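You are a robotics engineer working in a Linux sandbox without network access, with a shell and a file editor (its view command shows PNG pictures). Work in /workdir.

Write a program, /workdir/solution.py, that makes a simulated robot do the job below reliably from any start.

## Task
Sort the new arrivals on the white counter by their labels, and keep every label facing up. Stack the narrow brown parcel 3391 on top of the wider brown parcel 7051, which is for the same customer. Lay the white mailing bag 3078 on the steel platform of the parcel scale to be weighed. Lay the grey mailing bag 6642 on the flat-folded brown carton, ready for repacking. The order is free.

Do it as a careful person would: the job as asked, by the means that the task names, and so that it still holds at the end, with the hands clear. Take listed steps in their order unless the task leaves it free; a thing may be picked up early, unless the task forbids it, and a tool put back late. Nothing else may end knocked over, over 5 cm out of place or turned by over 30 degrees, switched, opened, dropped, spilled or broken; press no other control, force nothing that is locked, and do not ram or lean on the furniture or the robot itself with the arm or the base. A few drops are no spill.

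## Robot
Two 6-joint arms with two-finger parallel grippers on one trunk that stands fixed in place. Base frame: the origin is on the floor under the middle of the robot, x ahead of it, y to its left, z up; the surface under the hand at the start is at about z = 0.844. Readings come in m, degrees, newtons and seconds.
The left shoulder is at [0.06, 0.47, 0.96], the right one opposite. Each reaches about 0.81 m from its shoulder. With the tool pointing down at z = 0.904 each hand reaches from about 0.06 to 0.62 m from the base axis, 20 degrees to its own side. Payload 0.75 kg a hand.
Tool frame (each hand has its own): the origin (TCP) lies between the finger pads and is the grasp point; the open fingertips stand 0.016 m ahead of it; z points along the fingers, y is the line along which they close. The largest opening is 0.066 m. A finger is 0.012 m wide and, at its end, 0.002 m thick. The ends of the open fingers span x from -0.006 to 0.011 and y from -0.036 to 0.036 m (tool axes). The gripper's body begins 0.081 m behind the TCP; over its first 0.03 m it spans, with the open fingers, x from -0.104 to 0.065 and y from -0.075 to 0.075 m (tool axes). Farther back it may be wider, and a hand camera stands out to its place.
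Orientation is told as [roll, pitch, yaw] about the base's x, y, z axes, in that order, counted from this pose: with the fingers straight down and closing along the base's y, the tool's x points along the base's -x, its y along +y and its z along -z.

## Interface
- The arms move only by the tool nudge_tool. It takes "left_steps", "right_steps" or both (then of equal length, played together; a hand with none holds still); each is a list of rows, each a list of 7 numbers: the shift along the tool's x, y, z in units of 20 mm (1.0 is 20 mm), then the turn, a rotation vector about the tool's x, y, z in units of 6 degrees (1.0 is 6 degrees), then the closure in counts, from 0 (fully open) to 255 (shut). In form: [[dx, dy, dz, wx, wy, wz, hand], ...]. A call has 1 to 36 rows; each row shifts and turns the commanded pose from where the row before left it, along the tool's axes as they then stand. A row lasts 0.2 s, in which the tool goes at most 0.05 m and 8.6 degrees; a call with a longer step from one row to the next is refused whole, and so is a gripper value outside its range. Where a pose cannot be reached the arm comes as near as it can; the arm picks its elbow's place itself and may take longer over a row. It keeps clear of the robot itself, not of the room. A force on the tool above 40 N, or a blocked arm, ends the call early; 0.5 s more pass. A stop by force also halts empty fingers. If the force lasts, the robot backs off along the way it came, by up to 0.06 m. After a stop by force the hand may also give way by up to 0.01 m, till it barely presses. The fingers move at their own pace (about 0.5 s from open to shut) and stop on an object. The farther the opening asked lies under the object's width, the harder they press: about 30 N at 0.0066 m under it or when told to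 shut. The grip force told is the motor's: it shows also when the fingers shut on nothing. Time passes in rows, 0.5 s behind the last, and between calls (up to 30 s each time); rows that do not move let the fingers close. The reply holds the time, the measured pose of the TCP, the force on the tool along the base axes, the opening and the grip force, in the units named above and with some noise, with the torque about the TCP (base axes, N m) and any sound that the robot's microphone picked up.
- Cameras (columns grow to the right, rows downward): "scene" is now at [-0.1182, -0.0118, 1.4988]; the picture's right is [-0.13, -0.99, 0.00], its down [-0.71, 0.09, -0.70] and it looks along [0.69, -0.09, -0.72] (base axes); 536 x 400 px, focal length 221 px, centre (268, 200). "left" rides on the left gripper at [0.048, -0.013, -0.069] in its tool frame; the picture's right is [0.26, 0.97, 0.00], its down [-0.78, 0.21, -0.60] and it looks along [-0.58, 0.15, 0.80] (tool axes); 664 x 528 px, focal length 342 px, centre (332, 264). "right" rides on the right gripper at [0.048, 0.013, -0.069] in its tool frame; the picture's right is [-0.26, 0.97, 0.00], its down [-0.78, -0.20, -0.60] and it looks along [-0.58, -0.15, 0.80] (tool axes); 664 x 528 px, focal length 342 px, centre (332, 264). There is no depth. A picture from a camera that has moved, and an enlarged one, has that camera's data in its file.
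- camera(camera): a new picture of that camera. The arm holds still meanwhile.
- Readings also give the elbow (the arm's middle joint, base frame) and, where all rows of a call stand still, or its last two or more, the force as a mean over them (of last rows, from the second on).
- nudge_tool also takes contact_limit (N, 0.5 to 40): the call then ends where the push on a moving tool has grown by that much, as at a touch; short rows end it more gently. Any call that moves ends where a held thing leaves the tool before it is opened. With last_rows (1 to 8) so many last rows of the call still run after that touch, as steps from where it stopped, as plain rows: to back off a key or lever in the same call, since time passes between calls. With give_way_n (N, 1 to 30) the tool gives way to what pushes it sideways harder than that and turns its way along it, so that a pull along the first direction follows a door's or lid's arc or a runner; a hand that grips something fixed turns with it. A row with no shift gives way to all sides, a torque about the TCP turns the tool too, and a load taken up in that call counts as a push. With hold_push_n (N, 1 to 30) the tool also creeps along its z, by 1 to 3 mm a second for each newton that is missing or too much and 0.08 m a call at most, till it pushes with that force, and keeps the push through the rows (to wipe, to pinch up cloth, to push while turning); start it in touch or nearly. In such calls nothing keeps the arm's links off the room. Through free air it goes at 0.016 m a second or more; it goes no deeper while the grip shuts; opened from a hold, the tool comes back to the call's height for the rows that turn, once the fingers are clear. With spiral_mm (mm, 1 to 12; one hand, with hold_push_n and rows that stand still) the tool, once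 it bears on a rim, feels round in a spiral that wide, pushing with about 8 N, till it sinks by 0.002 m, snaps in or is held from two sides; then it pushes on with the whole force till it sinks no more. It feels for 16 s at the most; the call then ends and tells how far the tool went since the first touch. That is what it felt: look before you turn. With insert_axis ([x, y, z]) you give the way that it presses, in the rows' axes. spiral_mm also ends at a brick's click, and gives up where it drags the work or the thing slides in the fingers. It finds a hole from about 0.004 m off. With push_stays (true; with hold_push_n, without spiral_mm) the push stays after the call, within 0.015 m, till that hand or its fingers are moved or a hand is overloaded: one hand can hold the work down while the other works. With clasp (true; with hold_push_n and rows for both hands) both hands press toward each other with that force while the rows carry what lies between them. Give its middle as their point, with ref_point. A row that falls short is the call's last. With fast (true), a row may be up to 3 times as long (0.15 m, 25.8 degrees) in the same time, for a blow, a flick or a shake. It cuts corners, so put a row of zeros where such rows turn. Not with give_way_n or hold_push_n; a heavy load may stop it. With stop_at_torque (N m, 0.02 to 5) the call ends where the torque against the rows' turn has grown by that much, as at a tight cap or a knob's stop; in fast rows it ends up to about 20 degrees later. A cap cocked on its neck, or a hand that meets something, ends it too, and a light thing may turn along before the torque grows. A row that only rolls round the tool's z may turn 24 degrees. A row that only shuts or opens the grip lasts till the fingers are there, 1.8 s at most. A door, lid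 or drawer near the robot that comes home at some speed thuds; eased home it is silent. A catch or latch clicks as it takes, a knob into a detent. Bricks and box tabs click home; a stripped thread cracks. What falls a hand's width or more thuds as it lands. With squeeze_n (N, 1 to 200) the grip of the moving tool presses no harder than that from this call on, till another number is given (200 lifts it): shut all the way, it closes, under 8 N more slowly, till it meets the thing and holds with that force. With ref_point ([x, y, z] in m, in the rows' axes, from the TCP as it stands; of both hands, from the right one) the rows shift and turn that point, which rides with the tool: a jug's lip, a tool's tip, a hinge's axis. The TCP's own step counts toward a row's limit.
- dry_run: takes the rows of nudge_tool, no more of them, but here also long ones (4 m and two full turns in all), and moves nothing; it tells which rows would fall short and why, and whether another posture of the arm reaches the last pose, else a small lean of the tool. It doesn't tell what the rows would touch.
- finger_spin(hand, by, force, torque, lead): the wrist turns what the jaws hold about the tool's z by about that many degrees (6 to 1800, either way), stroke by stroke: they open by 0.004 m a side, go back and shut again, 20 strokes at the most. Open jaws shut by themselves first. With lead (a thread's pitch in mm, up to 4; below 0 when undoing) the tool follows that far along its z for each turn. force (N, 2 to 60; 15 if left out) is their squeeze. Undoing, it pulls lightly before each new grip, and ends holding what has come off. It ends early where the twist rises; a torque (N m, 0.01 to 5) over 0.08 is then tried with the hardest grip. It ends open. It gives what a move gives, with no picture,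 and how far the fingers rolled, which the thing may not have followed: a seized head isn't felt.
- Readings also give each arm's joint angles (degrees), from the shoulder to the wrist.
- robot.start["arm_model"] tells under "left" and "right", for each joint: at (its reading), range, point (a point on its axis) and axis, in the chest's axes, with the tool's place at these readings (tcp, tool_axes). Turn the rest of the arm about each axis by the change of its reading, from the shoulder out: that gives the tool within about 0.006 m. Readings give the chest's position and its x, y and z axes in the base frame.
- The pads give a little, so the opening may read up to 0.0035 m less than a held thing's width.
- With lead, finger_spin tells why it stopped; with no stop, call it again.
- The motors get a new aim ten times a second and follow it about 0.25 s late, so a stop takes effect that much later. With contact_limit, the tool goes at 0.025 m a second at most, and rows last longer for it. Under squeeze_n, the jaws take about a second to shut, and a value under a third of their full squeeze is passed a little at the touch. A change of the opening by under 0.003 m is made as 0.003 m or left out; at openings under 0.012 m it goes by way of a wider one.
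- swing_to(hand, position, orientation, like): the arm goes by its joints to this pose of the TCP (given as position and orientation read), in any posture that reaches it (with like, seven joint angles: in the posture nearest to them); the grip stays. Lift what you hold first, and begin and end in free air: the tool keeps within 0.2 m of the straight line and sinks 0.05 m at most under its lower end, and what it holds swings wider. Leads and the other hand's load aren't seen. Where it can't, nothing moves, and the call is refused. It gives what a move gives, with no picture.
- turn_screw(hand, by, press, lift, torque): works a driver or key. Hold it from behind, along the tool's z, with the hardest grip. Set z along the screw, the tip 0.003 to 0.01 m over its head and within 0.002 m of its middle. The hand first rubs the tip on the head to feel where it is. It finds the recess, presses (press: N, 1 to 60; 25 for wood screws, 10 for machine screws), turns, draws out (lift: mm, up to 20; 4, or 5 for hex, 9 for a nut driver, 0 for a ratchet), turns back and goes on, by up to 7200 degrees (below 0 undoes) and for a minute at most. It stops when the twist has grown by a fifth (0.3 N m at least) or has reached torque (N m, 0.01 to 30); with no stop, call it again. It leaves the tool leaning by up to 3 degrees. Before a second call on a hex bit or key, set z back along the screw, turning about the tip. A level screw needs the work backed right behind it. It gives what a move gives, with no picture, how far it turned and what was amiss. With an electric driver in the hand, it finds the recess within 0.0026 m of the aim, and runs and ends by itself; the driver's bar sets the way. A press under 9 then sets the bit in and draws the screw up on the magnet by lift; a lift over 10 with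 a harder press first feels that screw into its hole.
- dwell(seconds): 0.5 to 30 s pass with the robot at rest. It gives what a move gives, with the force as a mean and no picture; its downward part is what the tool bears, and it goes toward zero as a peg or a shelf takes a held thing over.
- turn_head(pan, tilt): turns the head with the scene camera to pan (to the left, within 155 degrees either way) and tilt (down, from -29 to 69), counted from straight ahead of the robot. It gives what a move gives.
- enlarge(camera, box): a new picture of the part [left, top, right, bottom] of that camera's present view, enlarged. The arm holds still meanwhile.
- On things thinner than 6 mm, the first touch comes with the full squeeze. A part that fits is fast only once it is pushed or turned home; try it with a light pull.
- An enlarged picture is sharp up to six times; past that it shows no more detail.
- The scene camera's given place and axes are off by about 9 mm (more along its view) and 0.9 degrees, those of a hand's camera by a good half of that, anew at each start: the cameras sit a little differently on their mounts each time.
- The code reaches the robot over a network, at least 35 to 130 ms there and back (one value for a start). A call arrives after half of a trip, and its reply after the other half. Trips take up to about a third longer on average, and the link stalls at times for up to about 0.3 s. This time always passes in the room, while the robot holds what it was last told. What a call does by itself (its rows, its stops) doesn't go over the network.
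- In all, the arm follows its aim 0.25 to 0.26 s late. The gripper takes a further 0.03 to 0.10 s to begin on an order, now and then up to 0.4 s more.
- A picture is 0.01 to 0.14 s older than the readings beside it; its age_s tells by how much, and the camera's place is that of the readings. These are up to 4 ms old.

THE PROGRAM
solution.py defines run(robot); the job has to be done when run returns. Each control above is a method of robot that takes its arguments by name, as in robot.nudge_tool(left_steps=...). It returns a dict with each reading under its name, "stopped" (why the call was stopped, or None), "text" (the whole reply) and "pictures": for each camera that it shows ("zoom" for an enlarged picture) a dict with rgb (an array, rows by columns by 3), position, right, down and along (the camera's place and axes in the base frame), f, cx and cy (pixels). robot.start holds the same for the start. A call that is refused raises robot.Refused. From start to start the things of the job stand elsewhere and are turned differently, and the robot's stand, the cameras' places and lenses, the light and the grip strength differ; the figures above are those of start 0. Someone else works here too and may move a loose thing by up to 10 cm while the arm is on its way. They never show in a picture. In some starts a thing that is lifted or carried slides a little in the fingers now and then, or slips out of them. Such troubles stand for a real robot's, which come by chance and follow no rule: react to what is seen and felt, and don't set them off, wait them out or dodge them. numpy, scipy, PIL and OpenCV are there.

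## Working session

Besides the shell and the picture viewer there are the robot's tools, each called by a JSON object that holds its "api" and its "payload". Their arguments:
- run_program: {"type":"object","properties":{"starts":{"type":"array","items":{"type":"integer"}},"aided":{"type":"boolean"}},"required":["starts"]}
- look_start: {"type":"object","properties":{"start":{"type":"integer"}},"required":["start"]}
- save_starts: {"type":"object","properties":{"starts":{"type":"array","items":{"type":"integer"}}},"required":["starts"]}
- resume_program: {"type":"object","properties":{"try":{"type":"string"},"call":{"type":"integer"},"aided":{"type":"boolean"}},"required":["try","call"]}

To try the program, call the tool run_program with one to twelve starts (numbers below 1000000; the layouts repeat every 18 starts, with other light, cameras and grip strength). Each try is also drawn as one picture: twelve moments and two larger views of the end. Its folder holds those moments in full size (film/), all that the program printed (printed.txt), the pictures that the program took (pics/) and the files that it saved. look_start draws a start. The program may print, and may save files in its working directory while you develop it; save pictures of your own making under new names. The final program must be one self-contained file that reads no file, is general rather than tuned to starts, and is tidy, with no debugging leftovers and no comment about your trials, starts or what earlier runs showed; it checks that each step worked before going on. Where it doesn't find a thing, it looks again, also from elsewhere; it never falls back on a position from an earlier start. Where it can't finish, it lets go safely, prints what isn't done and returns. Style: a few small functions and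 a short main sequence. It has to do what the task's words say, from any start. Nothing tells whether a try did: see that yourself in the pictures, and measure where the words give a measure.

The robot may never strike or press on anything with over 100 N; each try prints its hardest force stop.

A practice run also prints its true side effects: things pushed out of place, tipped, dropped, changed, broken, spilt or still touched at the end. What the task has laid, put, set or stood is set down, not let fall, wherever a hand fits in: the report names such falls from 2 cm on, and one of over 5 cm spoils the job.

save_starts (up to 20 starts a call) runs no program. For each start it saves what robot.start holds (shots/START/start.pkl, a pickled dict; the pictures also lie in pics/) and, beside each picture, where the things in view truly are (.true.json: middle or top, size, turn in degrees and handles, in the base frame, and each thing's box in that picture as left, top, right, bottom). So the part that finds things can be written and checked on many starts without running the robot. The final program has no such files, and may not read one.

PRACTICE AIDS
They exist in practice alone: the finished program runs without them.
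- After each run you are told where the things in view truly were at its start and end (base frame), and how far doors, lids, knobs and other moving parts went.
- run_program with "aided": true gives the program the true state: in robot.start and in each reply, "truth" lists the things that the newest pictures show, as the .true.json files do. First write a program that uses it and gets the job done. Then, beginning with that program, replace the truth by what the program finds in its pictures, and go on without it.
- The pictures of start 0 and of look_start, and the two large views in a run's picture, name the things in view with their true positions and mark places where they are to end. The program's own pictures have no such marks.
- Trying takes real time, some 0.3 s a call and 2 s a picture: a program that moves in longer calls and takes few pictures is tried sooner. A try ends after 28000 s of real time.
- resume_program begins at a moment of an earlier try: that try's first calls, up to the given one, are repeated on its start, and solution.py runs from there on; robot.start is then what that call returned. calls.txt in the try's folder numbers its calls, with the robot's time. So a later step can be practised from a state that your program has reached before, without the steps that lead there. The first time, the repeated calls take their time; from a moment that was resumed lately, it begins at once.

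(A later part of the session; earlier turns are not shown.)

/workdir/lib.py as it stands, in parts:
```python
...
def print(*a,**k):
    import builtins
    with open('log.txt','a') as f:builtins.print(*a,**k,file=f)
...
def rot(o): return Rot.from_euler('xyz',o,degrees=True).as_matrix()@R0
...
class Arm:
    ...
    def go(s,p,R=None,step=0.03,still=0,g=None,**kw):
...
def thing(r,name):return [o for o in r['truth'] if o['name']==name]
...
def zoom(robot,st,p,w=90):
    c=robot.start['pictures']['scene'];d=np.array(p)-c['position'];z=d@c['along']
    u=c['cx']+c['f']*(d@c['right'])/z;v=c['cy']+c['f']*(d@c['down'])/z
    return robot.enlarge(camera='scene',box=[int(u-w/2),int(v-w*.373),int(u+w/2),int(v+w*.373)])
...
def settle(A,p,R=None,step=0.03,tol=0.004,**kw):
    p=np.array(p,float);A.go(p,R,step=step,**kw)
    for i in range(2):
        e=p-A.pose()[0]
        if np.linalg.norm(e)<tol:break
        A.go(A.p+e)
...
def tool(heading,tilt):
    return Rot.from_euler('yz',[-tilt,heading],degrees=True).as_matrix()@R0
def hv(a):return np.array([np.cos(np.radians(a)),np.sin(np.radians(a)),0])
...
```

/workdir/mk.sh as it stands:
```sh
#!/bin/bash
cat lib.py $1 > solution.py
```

View /workdir/v/b.png

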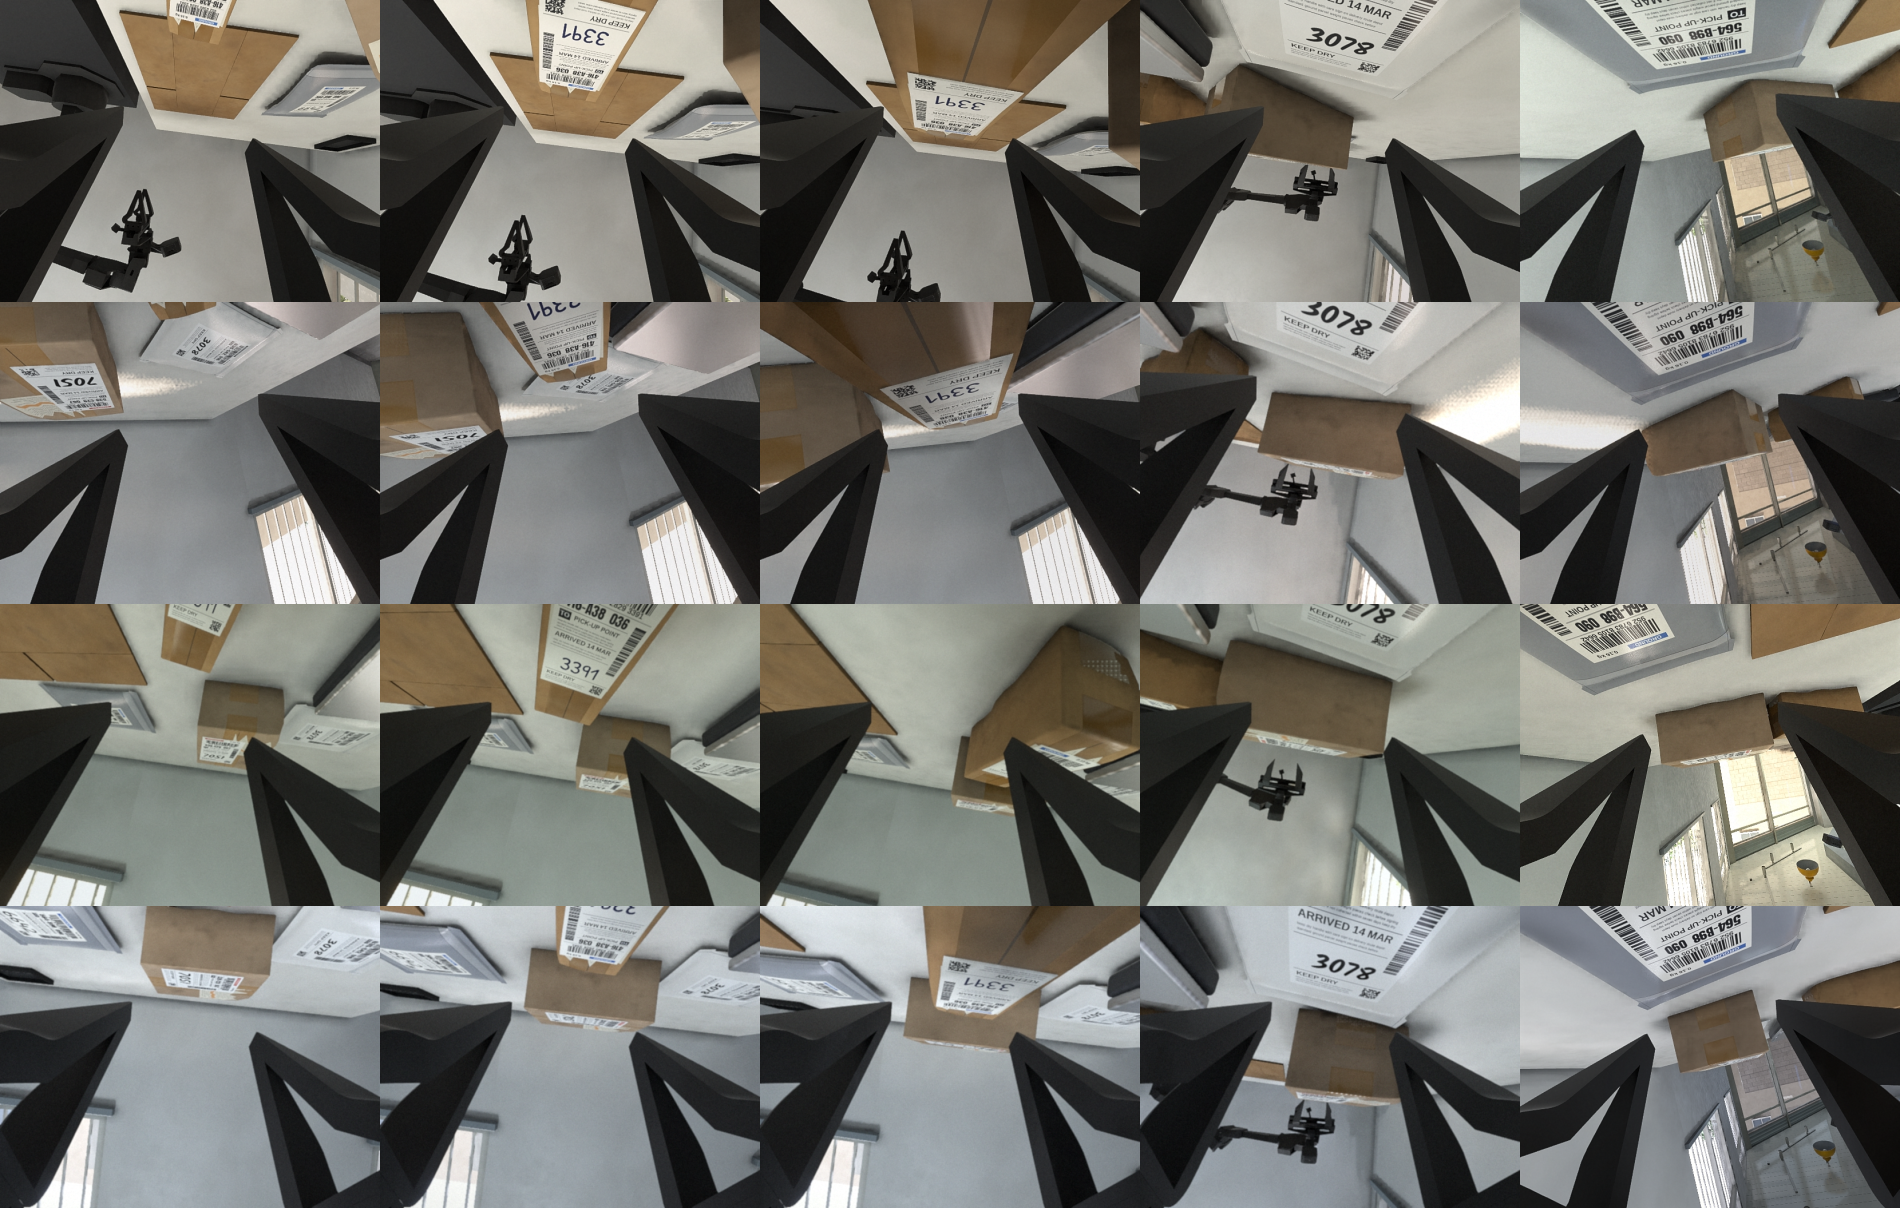

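```bash
cd /workdir; cat > p3b.py <<'EOF'
def run(robot):
    st={'last':robot.start};D={}
    L=Arm(robot,'left',st);R=Arm(robot,'right',st)
    def keep(k,r):
        D[k]={a:b for a,b in r.items() if a!='text'};return r
    keep('start',robot.start)
    n,w=sorted(thing(robot.start,'parcel'),key=lambda o:o['size'][0])
    L.go([0.27,0.47,1.12],rot([0,0,0]),step=0.045);R.go([0.27,-0.47,1.12],rot([0,0,0]),step=0.045)
    keep('zn',zoom(robot,st,n['centre'],w=70))
    keep('zw',zoom(robot,st,w['centre'],w=70))
    c=np.array([*n['centre'][:2],0.919]);h=n['yaw']+90
    for k,(back,up,tilt) in enumerate([(0.0,0.07,-25),(0.03,0.06,0)]):
        settle(L,c-hv(h)*back+Z*up,tool(h,tilt));keep('t%d'%k,robot.camera(camera='left'))
    pickle.dump(D,open('data.pkl','wb'))
EOF
./mk.sh p3b.py
```

```text
(no output)
```

{"api": "run_program", "payload": {"starts": [7], "aided": true}}

```text
start 7: the program ran to its end; ended at 13 s after 12 calls; force stops 0; side effects: none; picture: runs/009_start7/film.png
truly, at the start (base frame, m): parcel middle [0.403, 0.067, 0.881], turned -96.0 degrees; parcel middle [0.655, 0.071, 0.891], turned 1.0 degrees; mailing bag middle [0.624, 0.299, 0.854]; scale platform top [0.399, 0.33, 0.888], turned -90.0 degrees; mailing bag middle [0.638, -0.232, 0.855]; flat-folded carton middle [0.392, -0.323, 0.847], turned -94.0 degrees; scale tare key middle [0.254, 0.25, 0.877], slid to -0.0 (shut 0.0, open 0.002); parcel scale middle [0.37, 0.33, 0.866], turned -90.0 degrees; scale power switch middle [0.255, 0.415, 0.879], turned to 12.0 degrees (shut -12.0, open 12.0)
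truly, at the end (base frame, m): parcel middle [0.403, 0.067, 0.881], turned -96.0 degrees; parcel middle [0.655, 0.071, 0.891], turned 1.0 degrees; mailing bag middle [0.624, 0.299, 0.854]; scale platform top [0.399, 0.33, 0.888], turned -90.0 degrees; mailing bag middle [0.638, -0.232, 0.855]; flat-folded carton middle [0.392, -0.323, 0.847], turned -94.0 degrees; scale tare key middle [0.254, 0.25, 0.877], slid to -0.0 (shut 0.0, open 0.002); parcel scale middle [0.37, 0.33, 0.866], turned -90.0 degrees; scale power switch middle [0.255, 0.415, 0.879], turned to 12.0 degrees (shut -12.0, open 12.0)
truly, parts that move: scale tare key slides from 0 (shut) to 2 (open) mm: -0 at the start, -0 to -0 on the way, -0 at the end; scale power switch turns from -12 (shut) to 12 (open) degrees: 12 at the start, 12 to 12 on the way, 12 at the end
```

```bash
cd /workdir; cat > vis0.py <<'EOF'
import pickle,numpy as np,cv2
def proj(p,P):
    d=np.asarray(P)-p['position'];z=d@p['along']
    return np.stack([p['cx']+p['f']*(d@p['right'])/z,p['cy']+p['f']*(d@p['down'])/z],-1)
def rect(p,c,yaw,z,L=0.11,W=0.06,res=0.00025):
    a=np.radians(yaw);u=np.array([np.cos(a),np.sin(a),0]);v=np.array([-np.sin(a),np.cos(a),0])
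    s,t=np.meshgrid(np.arange(-L,L,res),np.arange(W,-W,-res))
    P=np.array([c[0],c[1],z])+s[...,None]*u+t[...,None]*v
    uv=proj(p,P).astype(np.float32)
    return cv2.remap(p['rgb'],uv[...,0],uv[...,1],cv2.INTER_CUBIC)
def pic(r):return list(r['pictures'].values())[0]
EOF
python3 - <<'EOF'
from vis0 import *
D=pickle.load(open('runs/009_start7/data.pkl','rb'))
n=[o for o in D['start']['truth'] if o['name']=='parcel' and o['size'][0]<0.1][0]
ims=[]
for k in('zn','t0','t1'):
    im=rect(pic(D[k]),n['centre'],n['yaw']+90,0.919,W=0.05)[:,:,::-1].copy()
    for x in range(0,880,40):cv2.line(im,(x,0),(x,8),(0,0,255));
    for y in range(0,400,40):cv2.line(im,(0,y),(8,y),(0,0,255));
    cv2.rectangle(im,(440-328,200-122),(440+328,200+122),(0,255,0))
    ims.append(im)
ims.append(cv2.resize(pic(D['zw'])['rgb'][:,:,::-1],(536,400)));ims[-1]=np.hstack([ims[-1],np.zeros((400,880-536,3),np.uint8)])
cv2.imwrite('v/b.png',np.vstack([np.hstack(ims[:2]),np.hstack(ims[2:])]))
EOF
```

```text
(no output)
```

View /workdir/v/b.png

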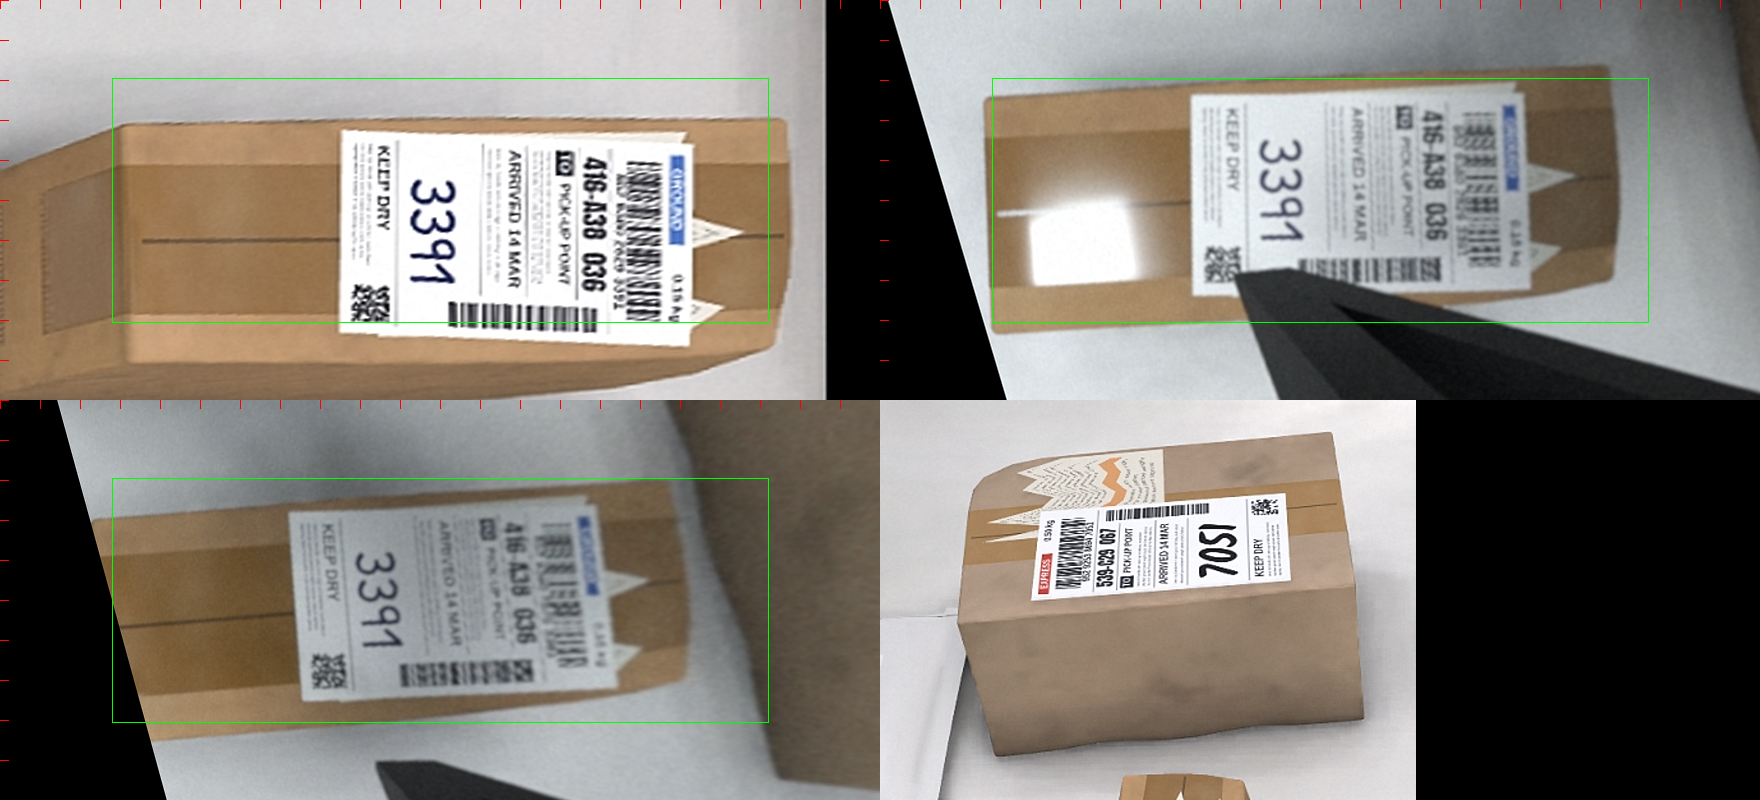

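```bash
cd /workdir; cat > vision.py <<'EOF'
import cv2
import numpy as np
from scipy.spatial.transform import Rotation

UP = np.array([0.0, 0.0, 1.0])
COUNTER = 0.844


def stitch(tiles, f=900.0, size=(1600, 780)):
    """Join enlarged parts of one camera's view into one sharp picture."""
    cx, cy = size[0] / 2, size[1] / 2
    rgb = np.zeros((size[1], size[0], 3), np.uint8)
    for tile in tiles:
        k = f / tile["f"]
        warp = np.array([[k, 0, cx - k * tile["cx"]], [0, k, cy - k * tile["cy"]]])
        cv2.warpAffine(tile["rgb"], warp, size, dst=rgb, borderMode=cv2.BORDER_TRANSPARENT)
    return dict(tiles[0], rgb=rgb, f=f, cx=cx, cy=cy)
EOF
python3 - <<'EOF'
from vis0 import *;from vision import *
ims=[]
for i in (1,7,5,6):
    D=pickle.load(open(f'runs/008_start{i}/data.pkl','rb'))
    m=stitch([pic(D['tile%d'%k]) for k in range(6)])
    rgb=cv2.GaussianBlur(m['rgb'].astype(np.float32),(0,0),0.8)
    b=np.log((rgb[...,0]+15)/(rgb[...,2]+15))
    g=rgb.mean(2);b-=np.median(b[g>np.percentile(g,60)])
    bv=cv2.applyColorMap(np.clip((b+0.2)*255,0,255).astype(np.uint8),cv2.COLORMAP_JET)
    ims.append(cv2.resize(np.hstack([m['rgb'][100:700,:,::-1],bv[100:700]]),None,fx=.55,fy=.55,interpolation=cv2.INTER_AREA))
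cv2.imwrite('v/b.png',np.vstack(ims))
EOF
```

```text
(no output)
```

View /workdir/v/b.png

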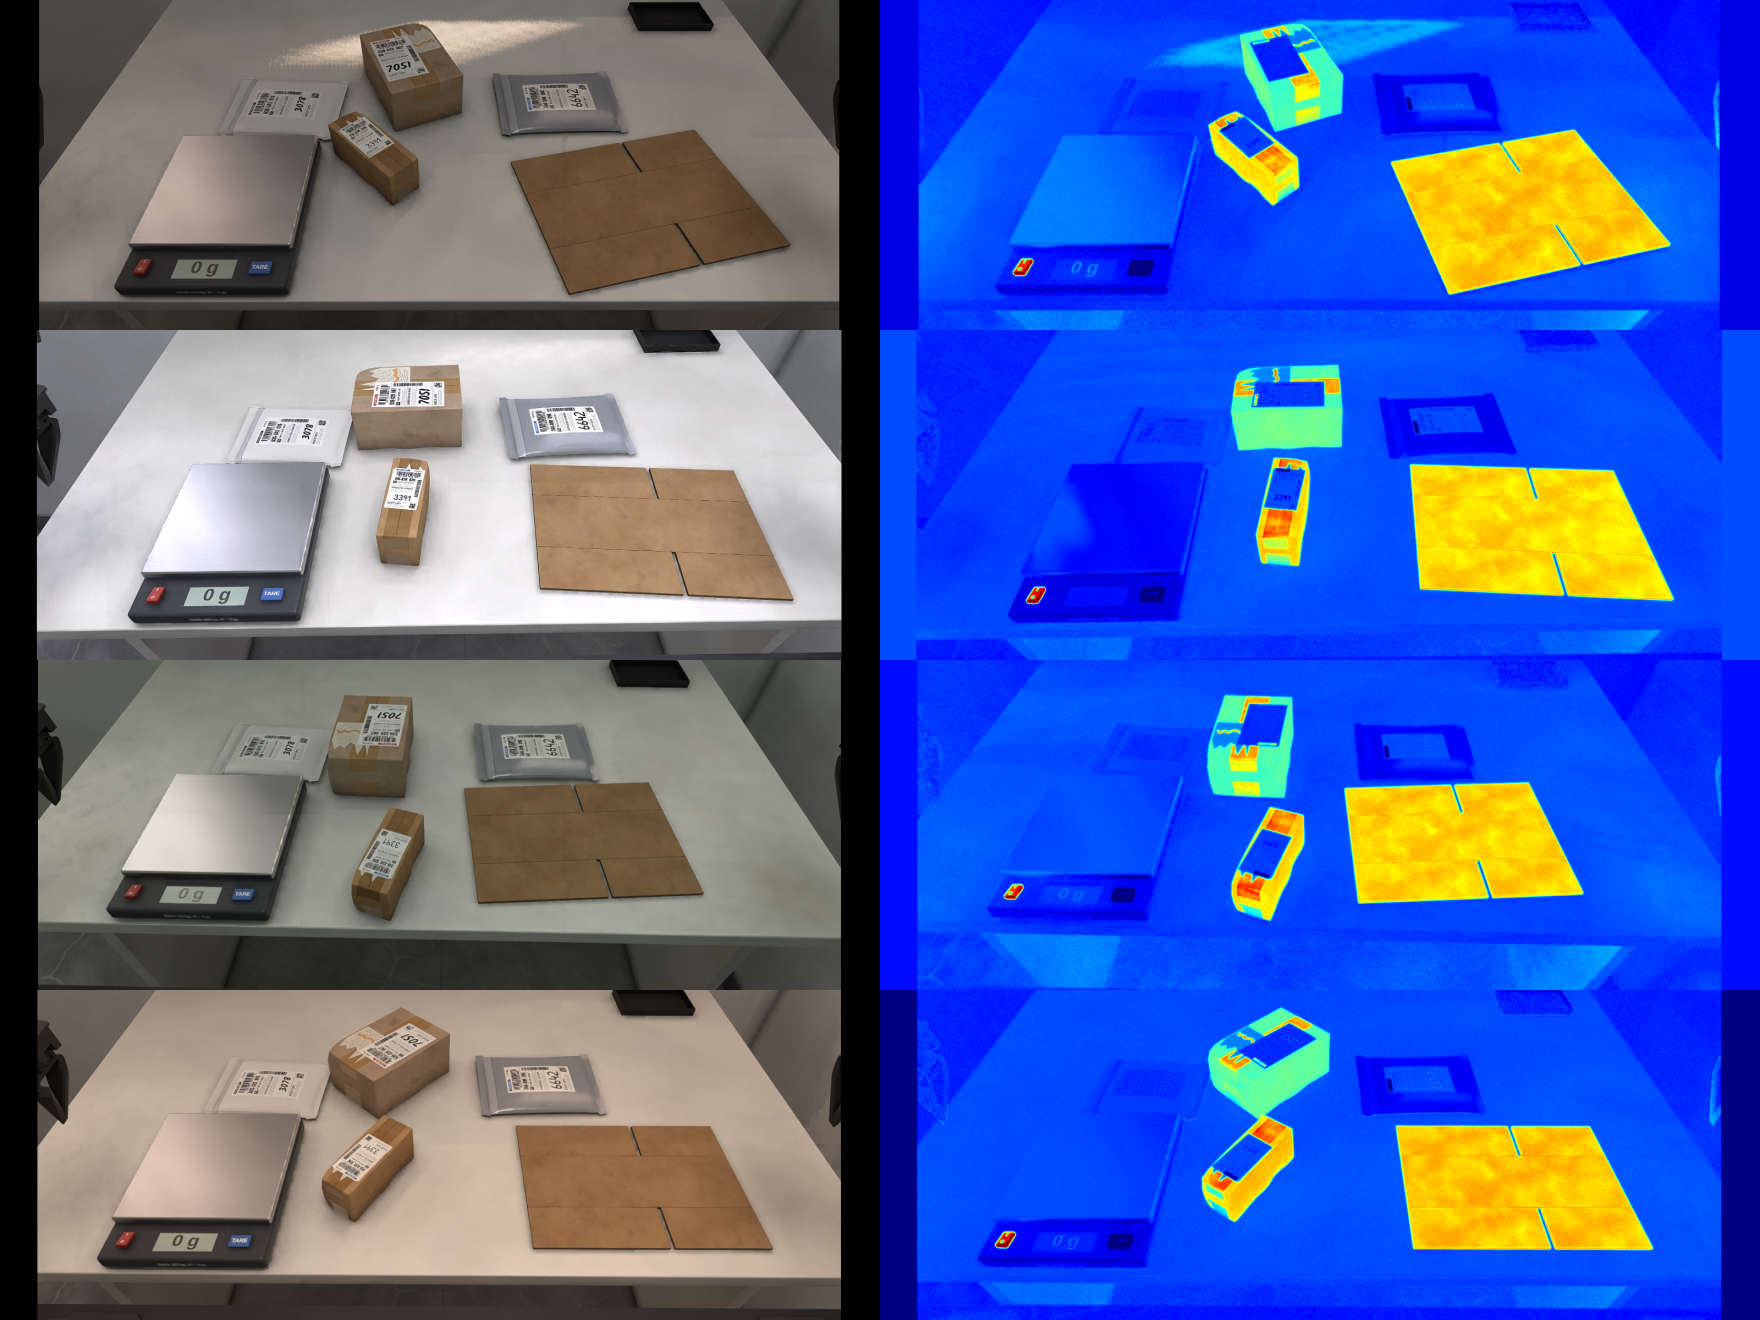

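```bash
cd /workdir; python3 - <<'EOF'
from vis0 import *;from vision import *
rows=[]
for i in (3,7):
    D=pickle.load(open(f'runs/008_start{i}/data.pkl','rb'))
    m=stitch([pic(D['tile%d'%k]) for k in range(6)]);T=D['scene']['truth']
    w=[o for o in T if o['name']=='parcel' and o['size'][0]>0.1][0]
    ims=[rect(m,w['centre'],w['yaw']+90,0.939,L=.14,W=.1,res=.0005)]
    for o in T:
        if o['name']=='mailing bag':ims.append(rect(m,o['centre'],90,o['top_z'],L=.14,W=.1,res=.0005))
    rows.append(np.hstack(ims)[:,:,::-1])
cv2.imwrite('v/b.png',np.vstack(rows))
EOF
```

```text
(no output)
```

View /workdir/v/b.png

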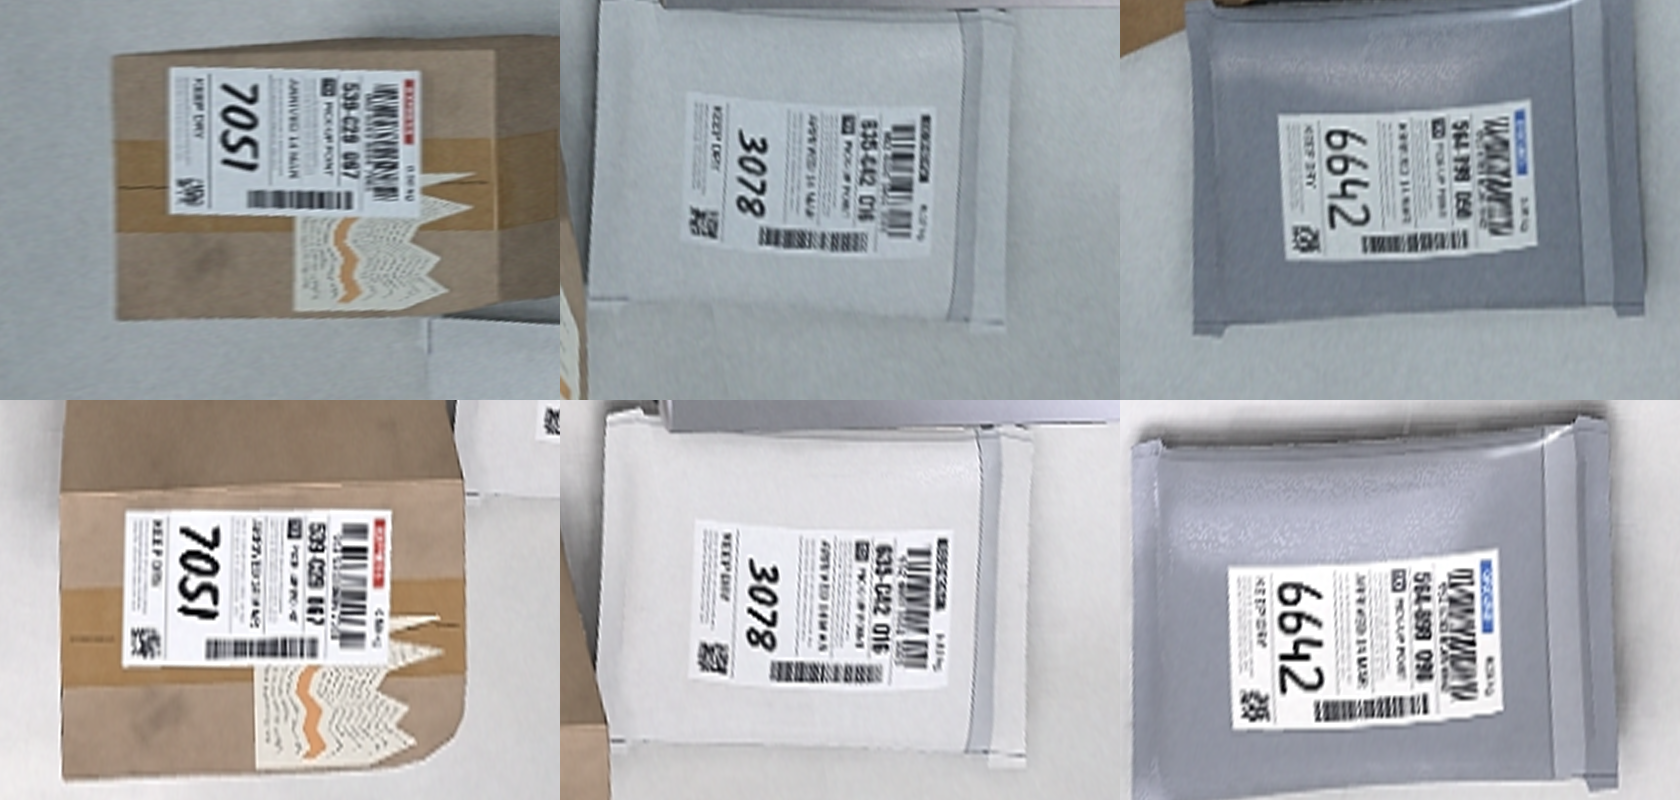

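```bash
cd /workdir; python3 - <<'EOF'
from vis0 import *
exec(open('lib.py').read());import builtins
ims=[]
for i in (0,3,8):
    s=pickle.load(open(f'shots/{i}/start.pkl','rb'));row=[]
    for side in('left','right'):
        p=s['pictures'][side];R=rot(s[side+'_orientation']);t=np.array(s[side+'_position'])
        builtins.print(i,side,np.round(R.T@(p['position']-t),4),np.round(R.T@p['along'],3))
        for sg in(-1,1):
            c=proj(p,t+R@[0.003,sg*0.034,0.016]).astype(int)
            im=cv2.resize(p['rgb'][c[1]-45:c[1]+45,c[0]-45:c[0]+45,::-1],None,fx=3,fy=3,interpolation=cv2.INTER_CUBIC)
            im=(255*(im/255.)**0.5).astype(np.uint8)
            for x in(-0.006,0.006):
                for y in(0.034,0.036):
                    q=(proj(p,t+R@[x,sg*y,0.016])-c+45)*3
                    cv2.circle(im,(int(q[0]),int(q[1])),2,(0,0,255) if y<0.035 else (0,255,0),-1)
            row.append(im)
    ims.append(np.hstack(row))
cv2.imwrite('v/b.png',np.vstack(ims))
EOF
```

```text
0 left [ 0.048  -0.0132 -0.0688] [-0.578  0.153  0.802]
0 right [ 0.0475  0.0128 -0.0682] [-0.578 -0.153  0.802]
3 left [ 0.0483 -0.0133 -0.069 ] [-0.578  0.152  0.802]
3 right [ 0.0473  0.0129 -0.0684] [-0.577 -0.153  0.802]
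8 left [ 0.0482 -0.0129 -0.0689] [-0.577  0.153  0.803]
8 right [ 0.0478  0.0127 -0.0684] [-0.576 -0.153  0.803]
```

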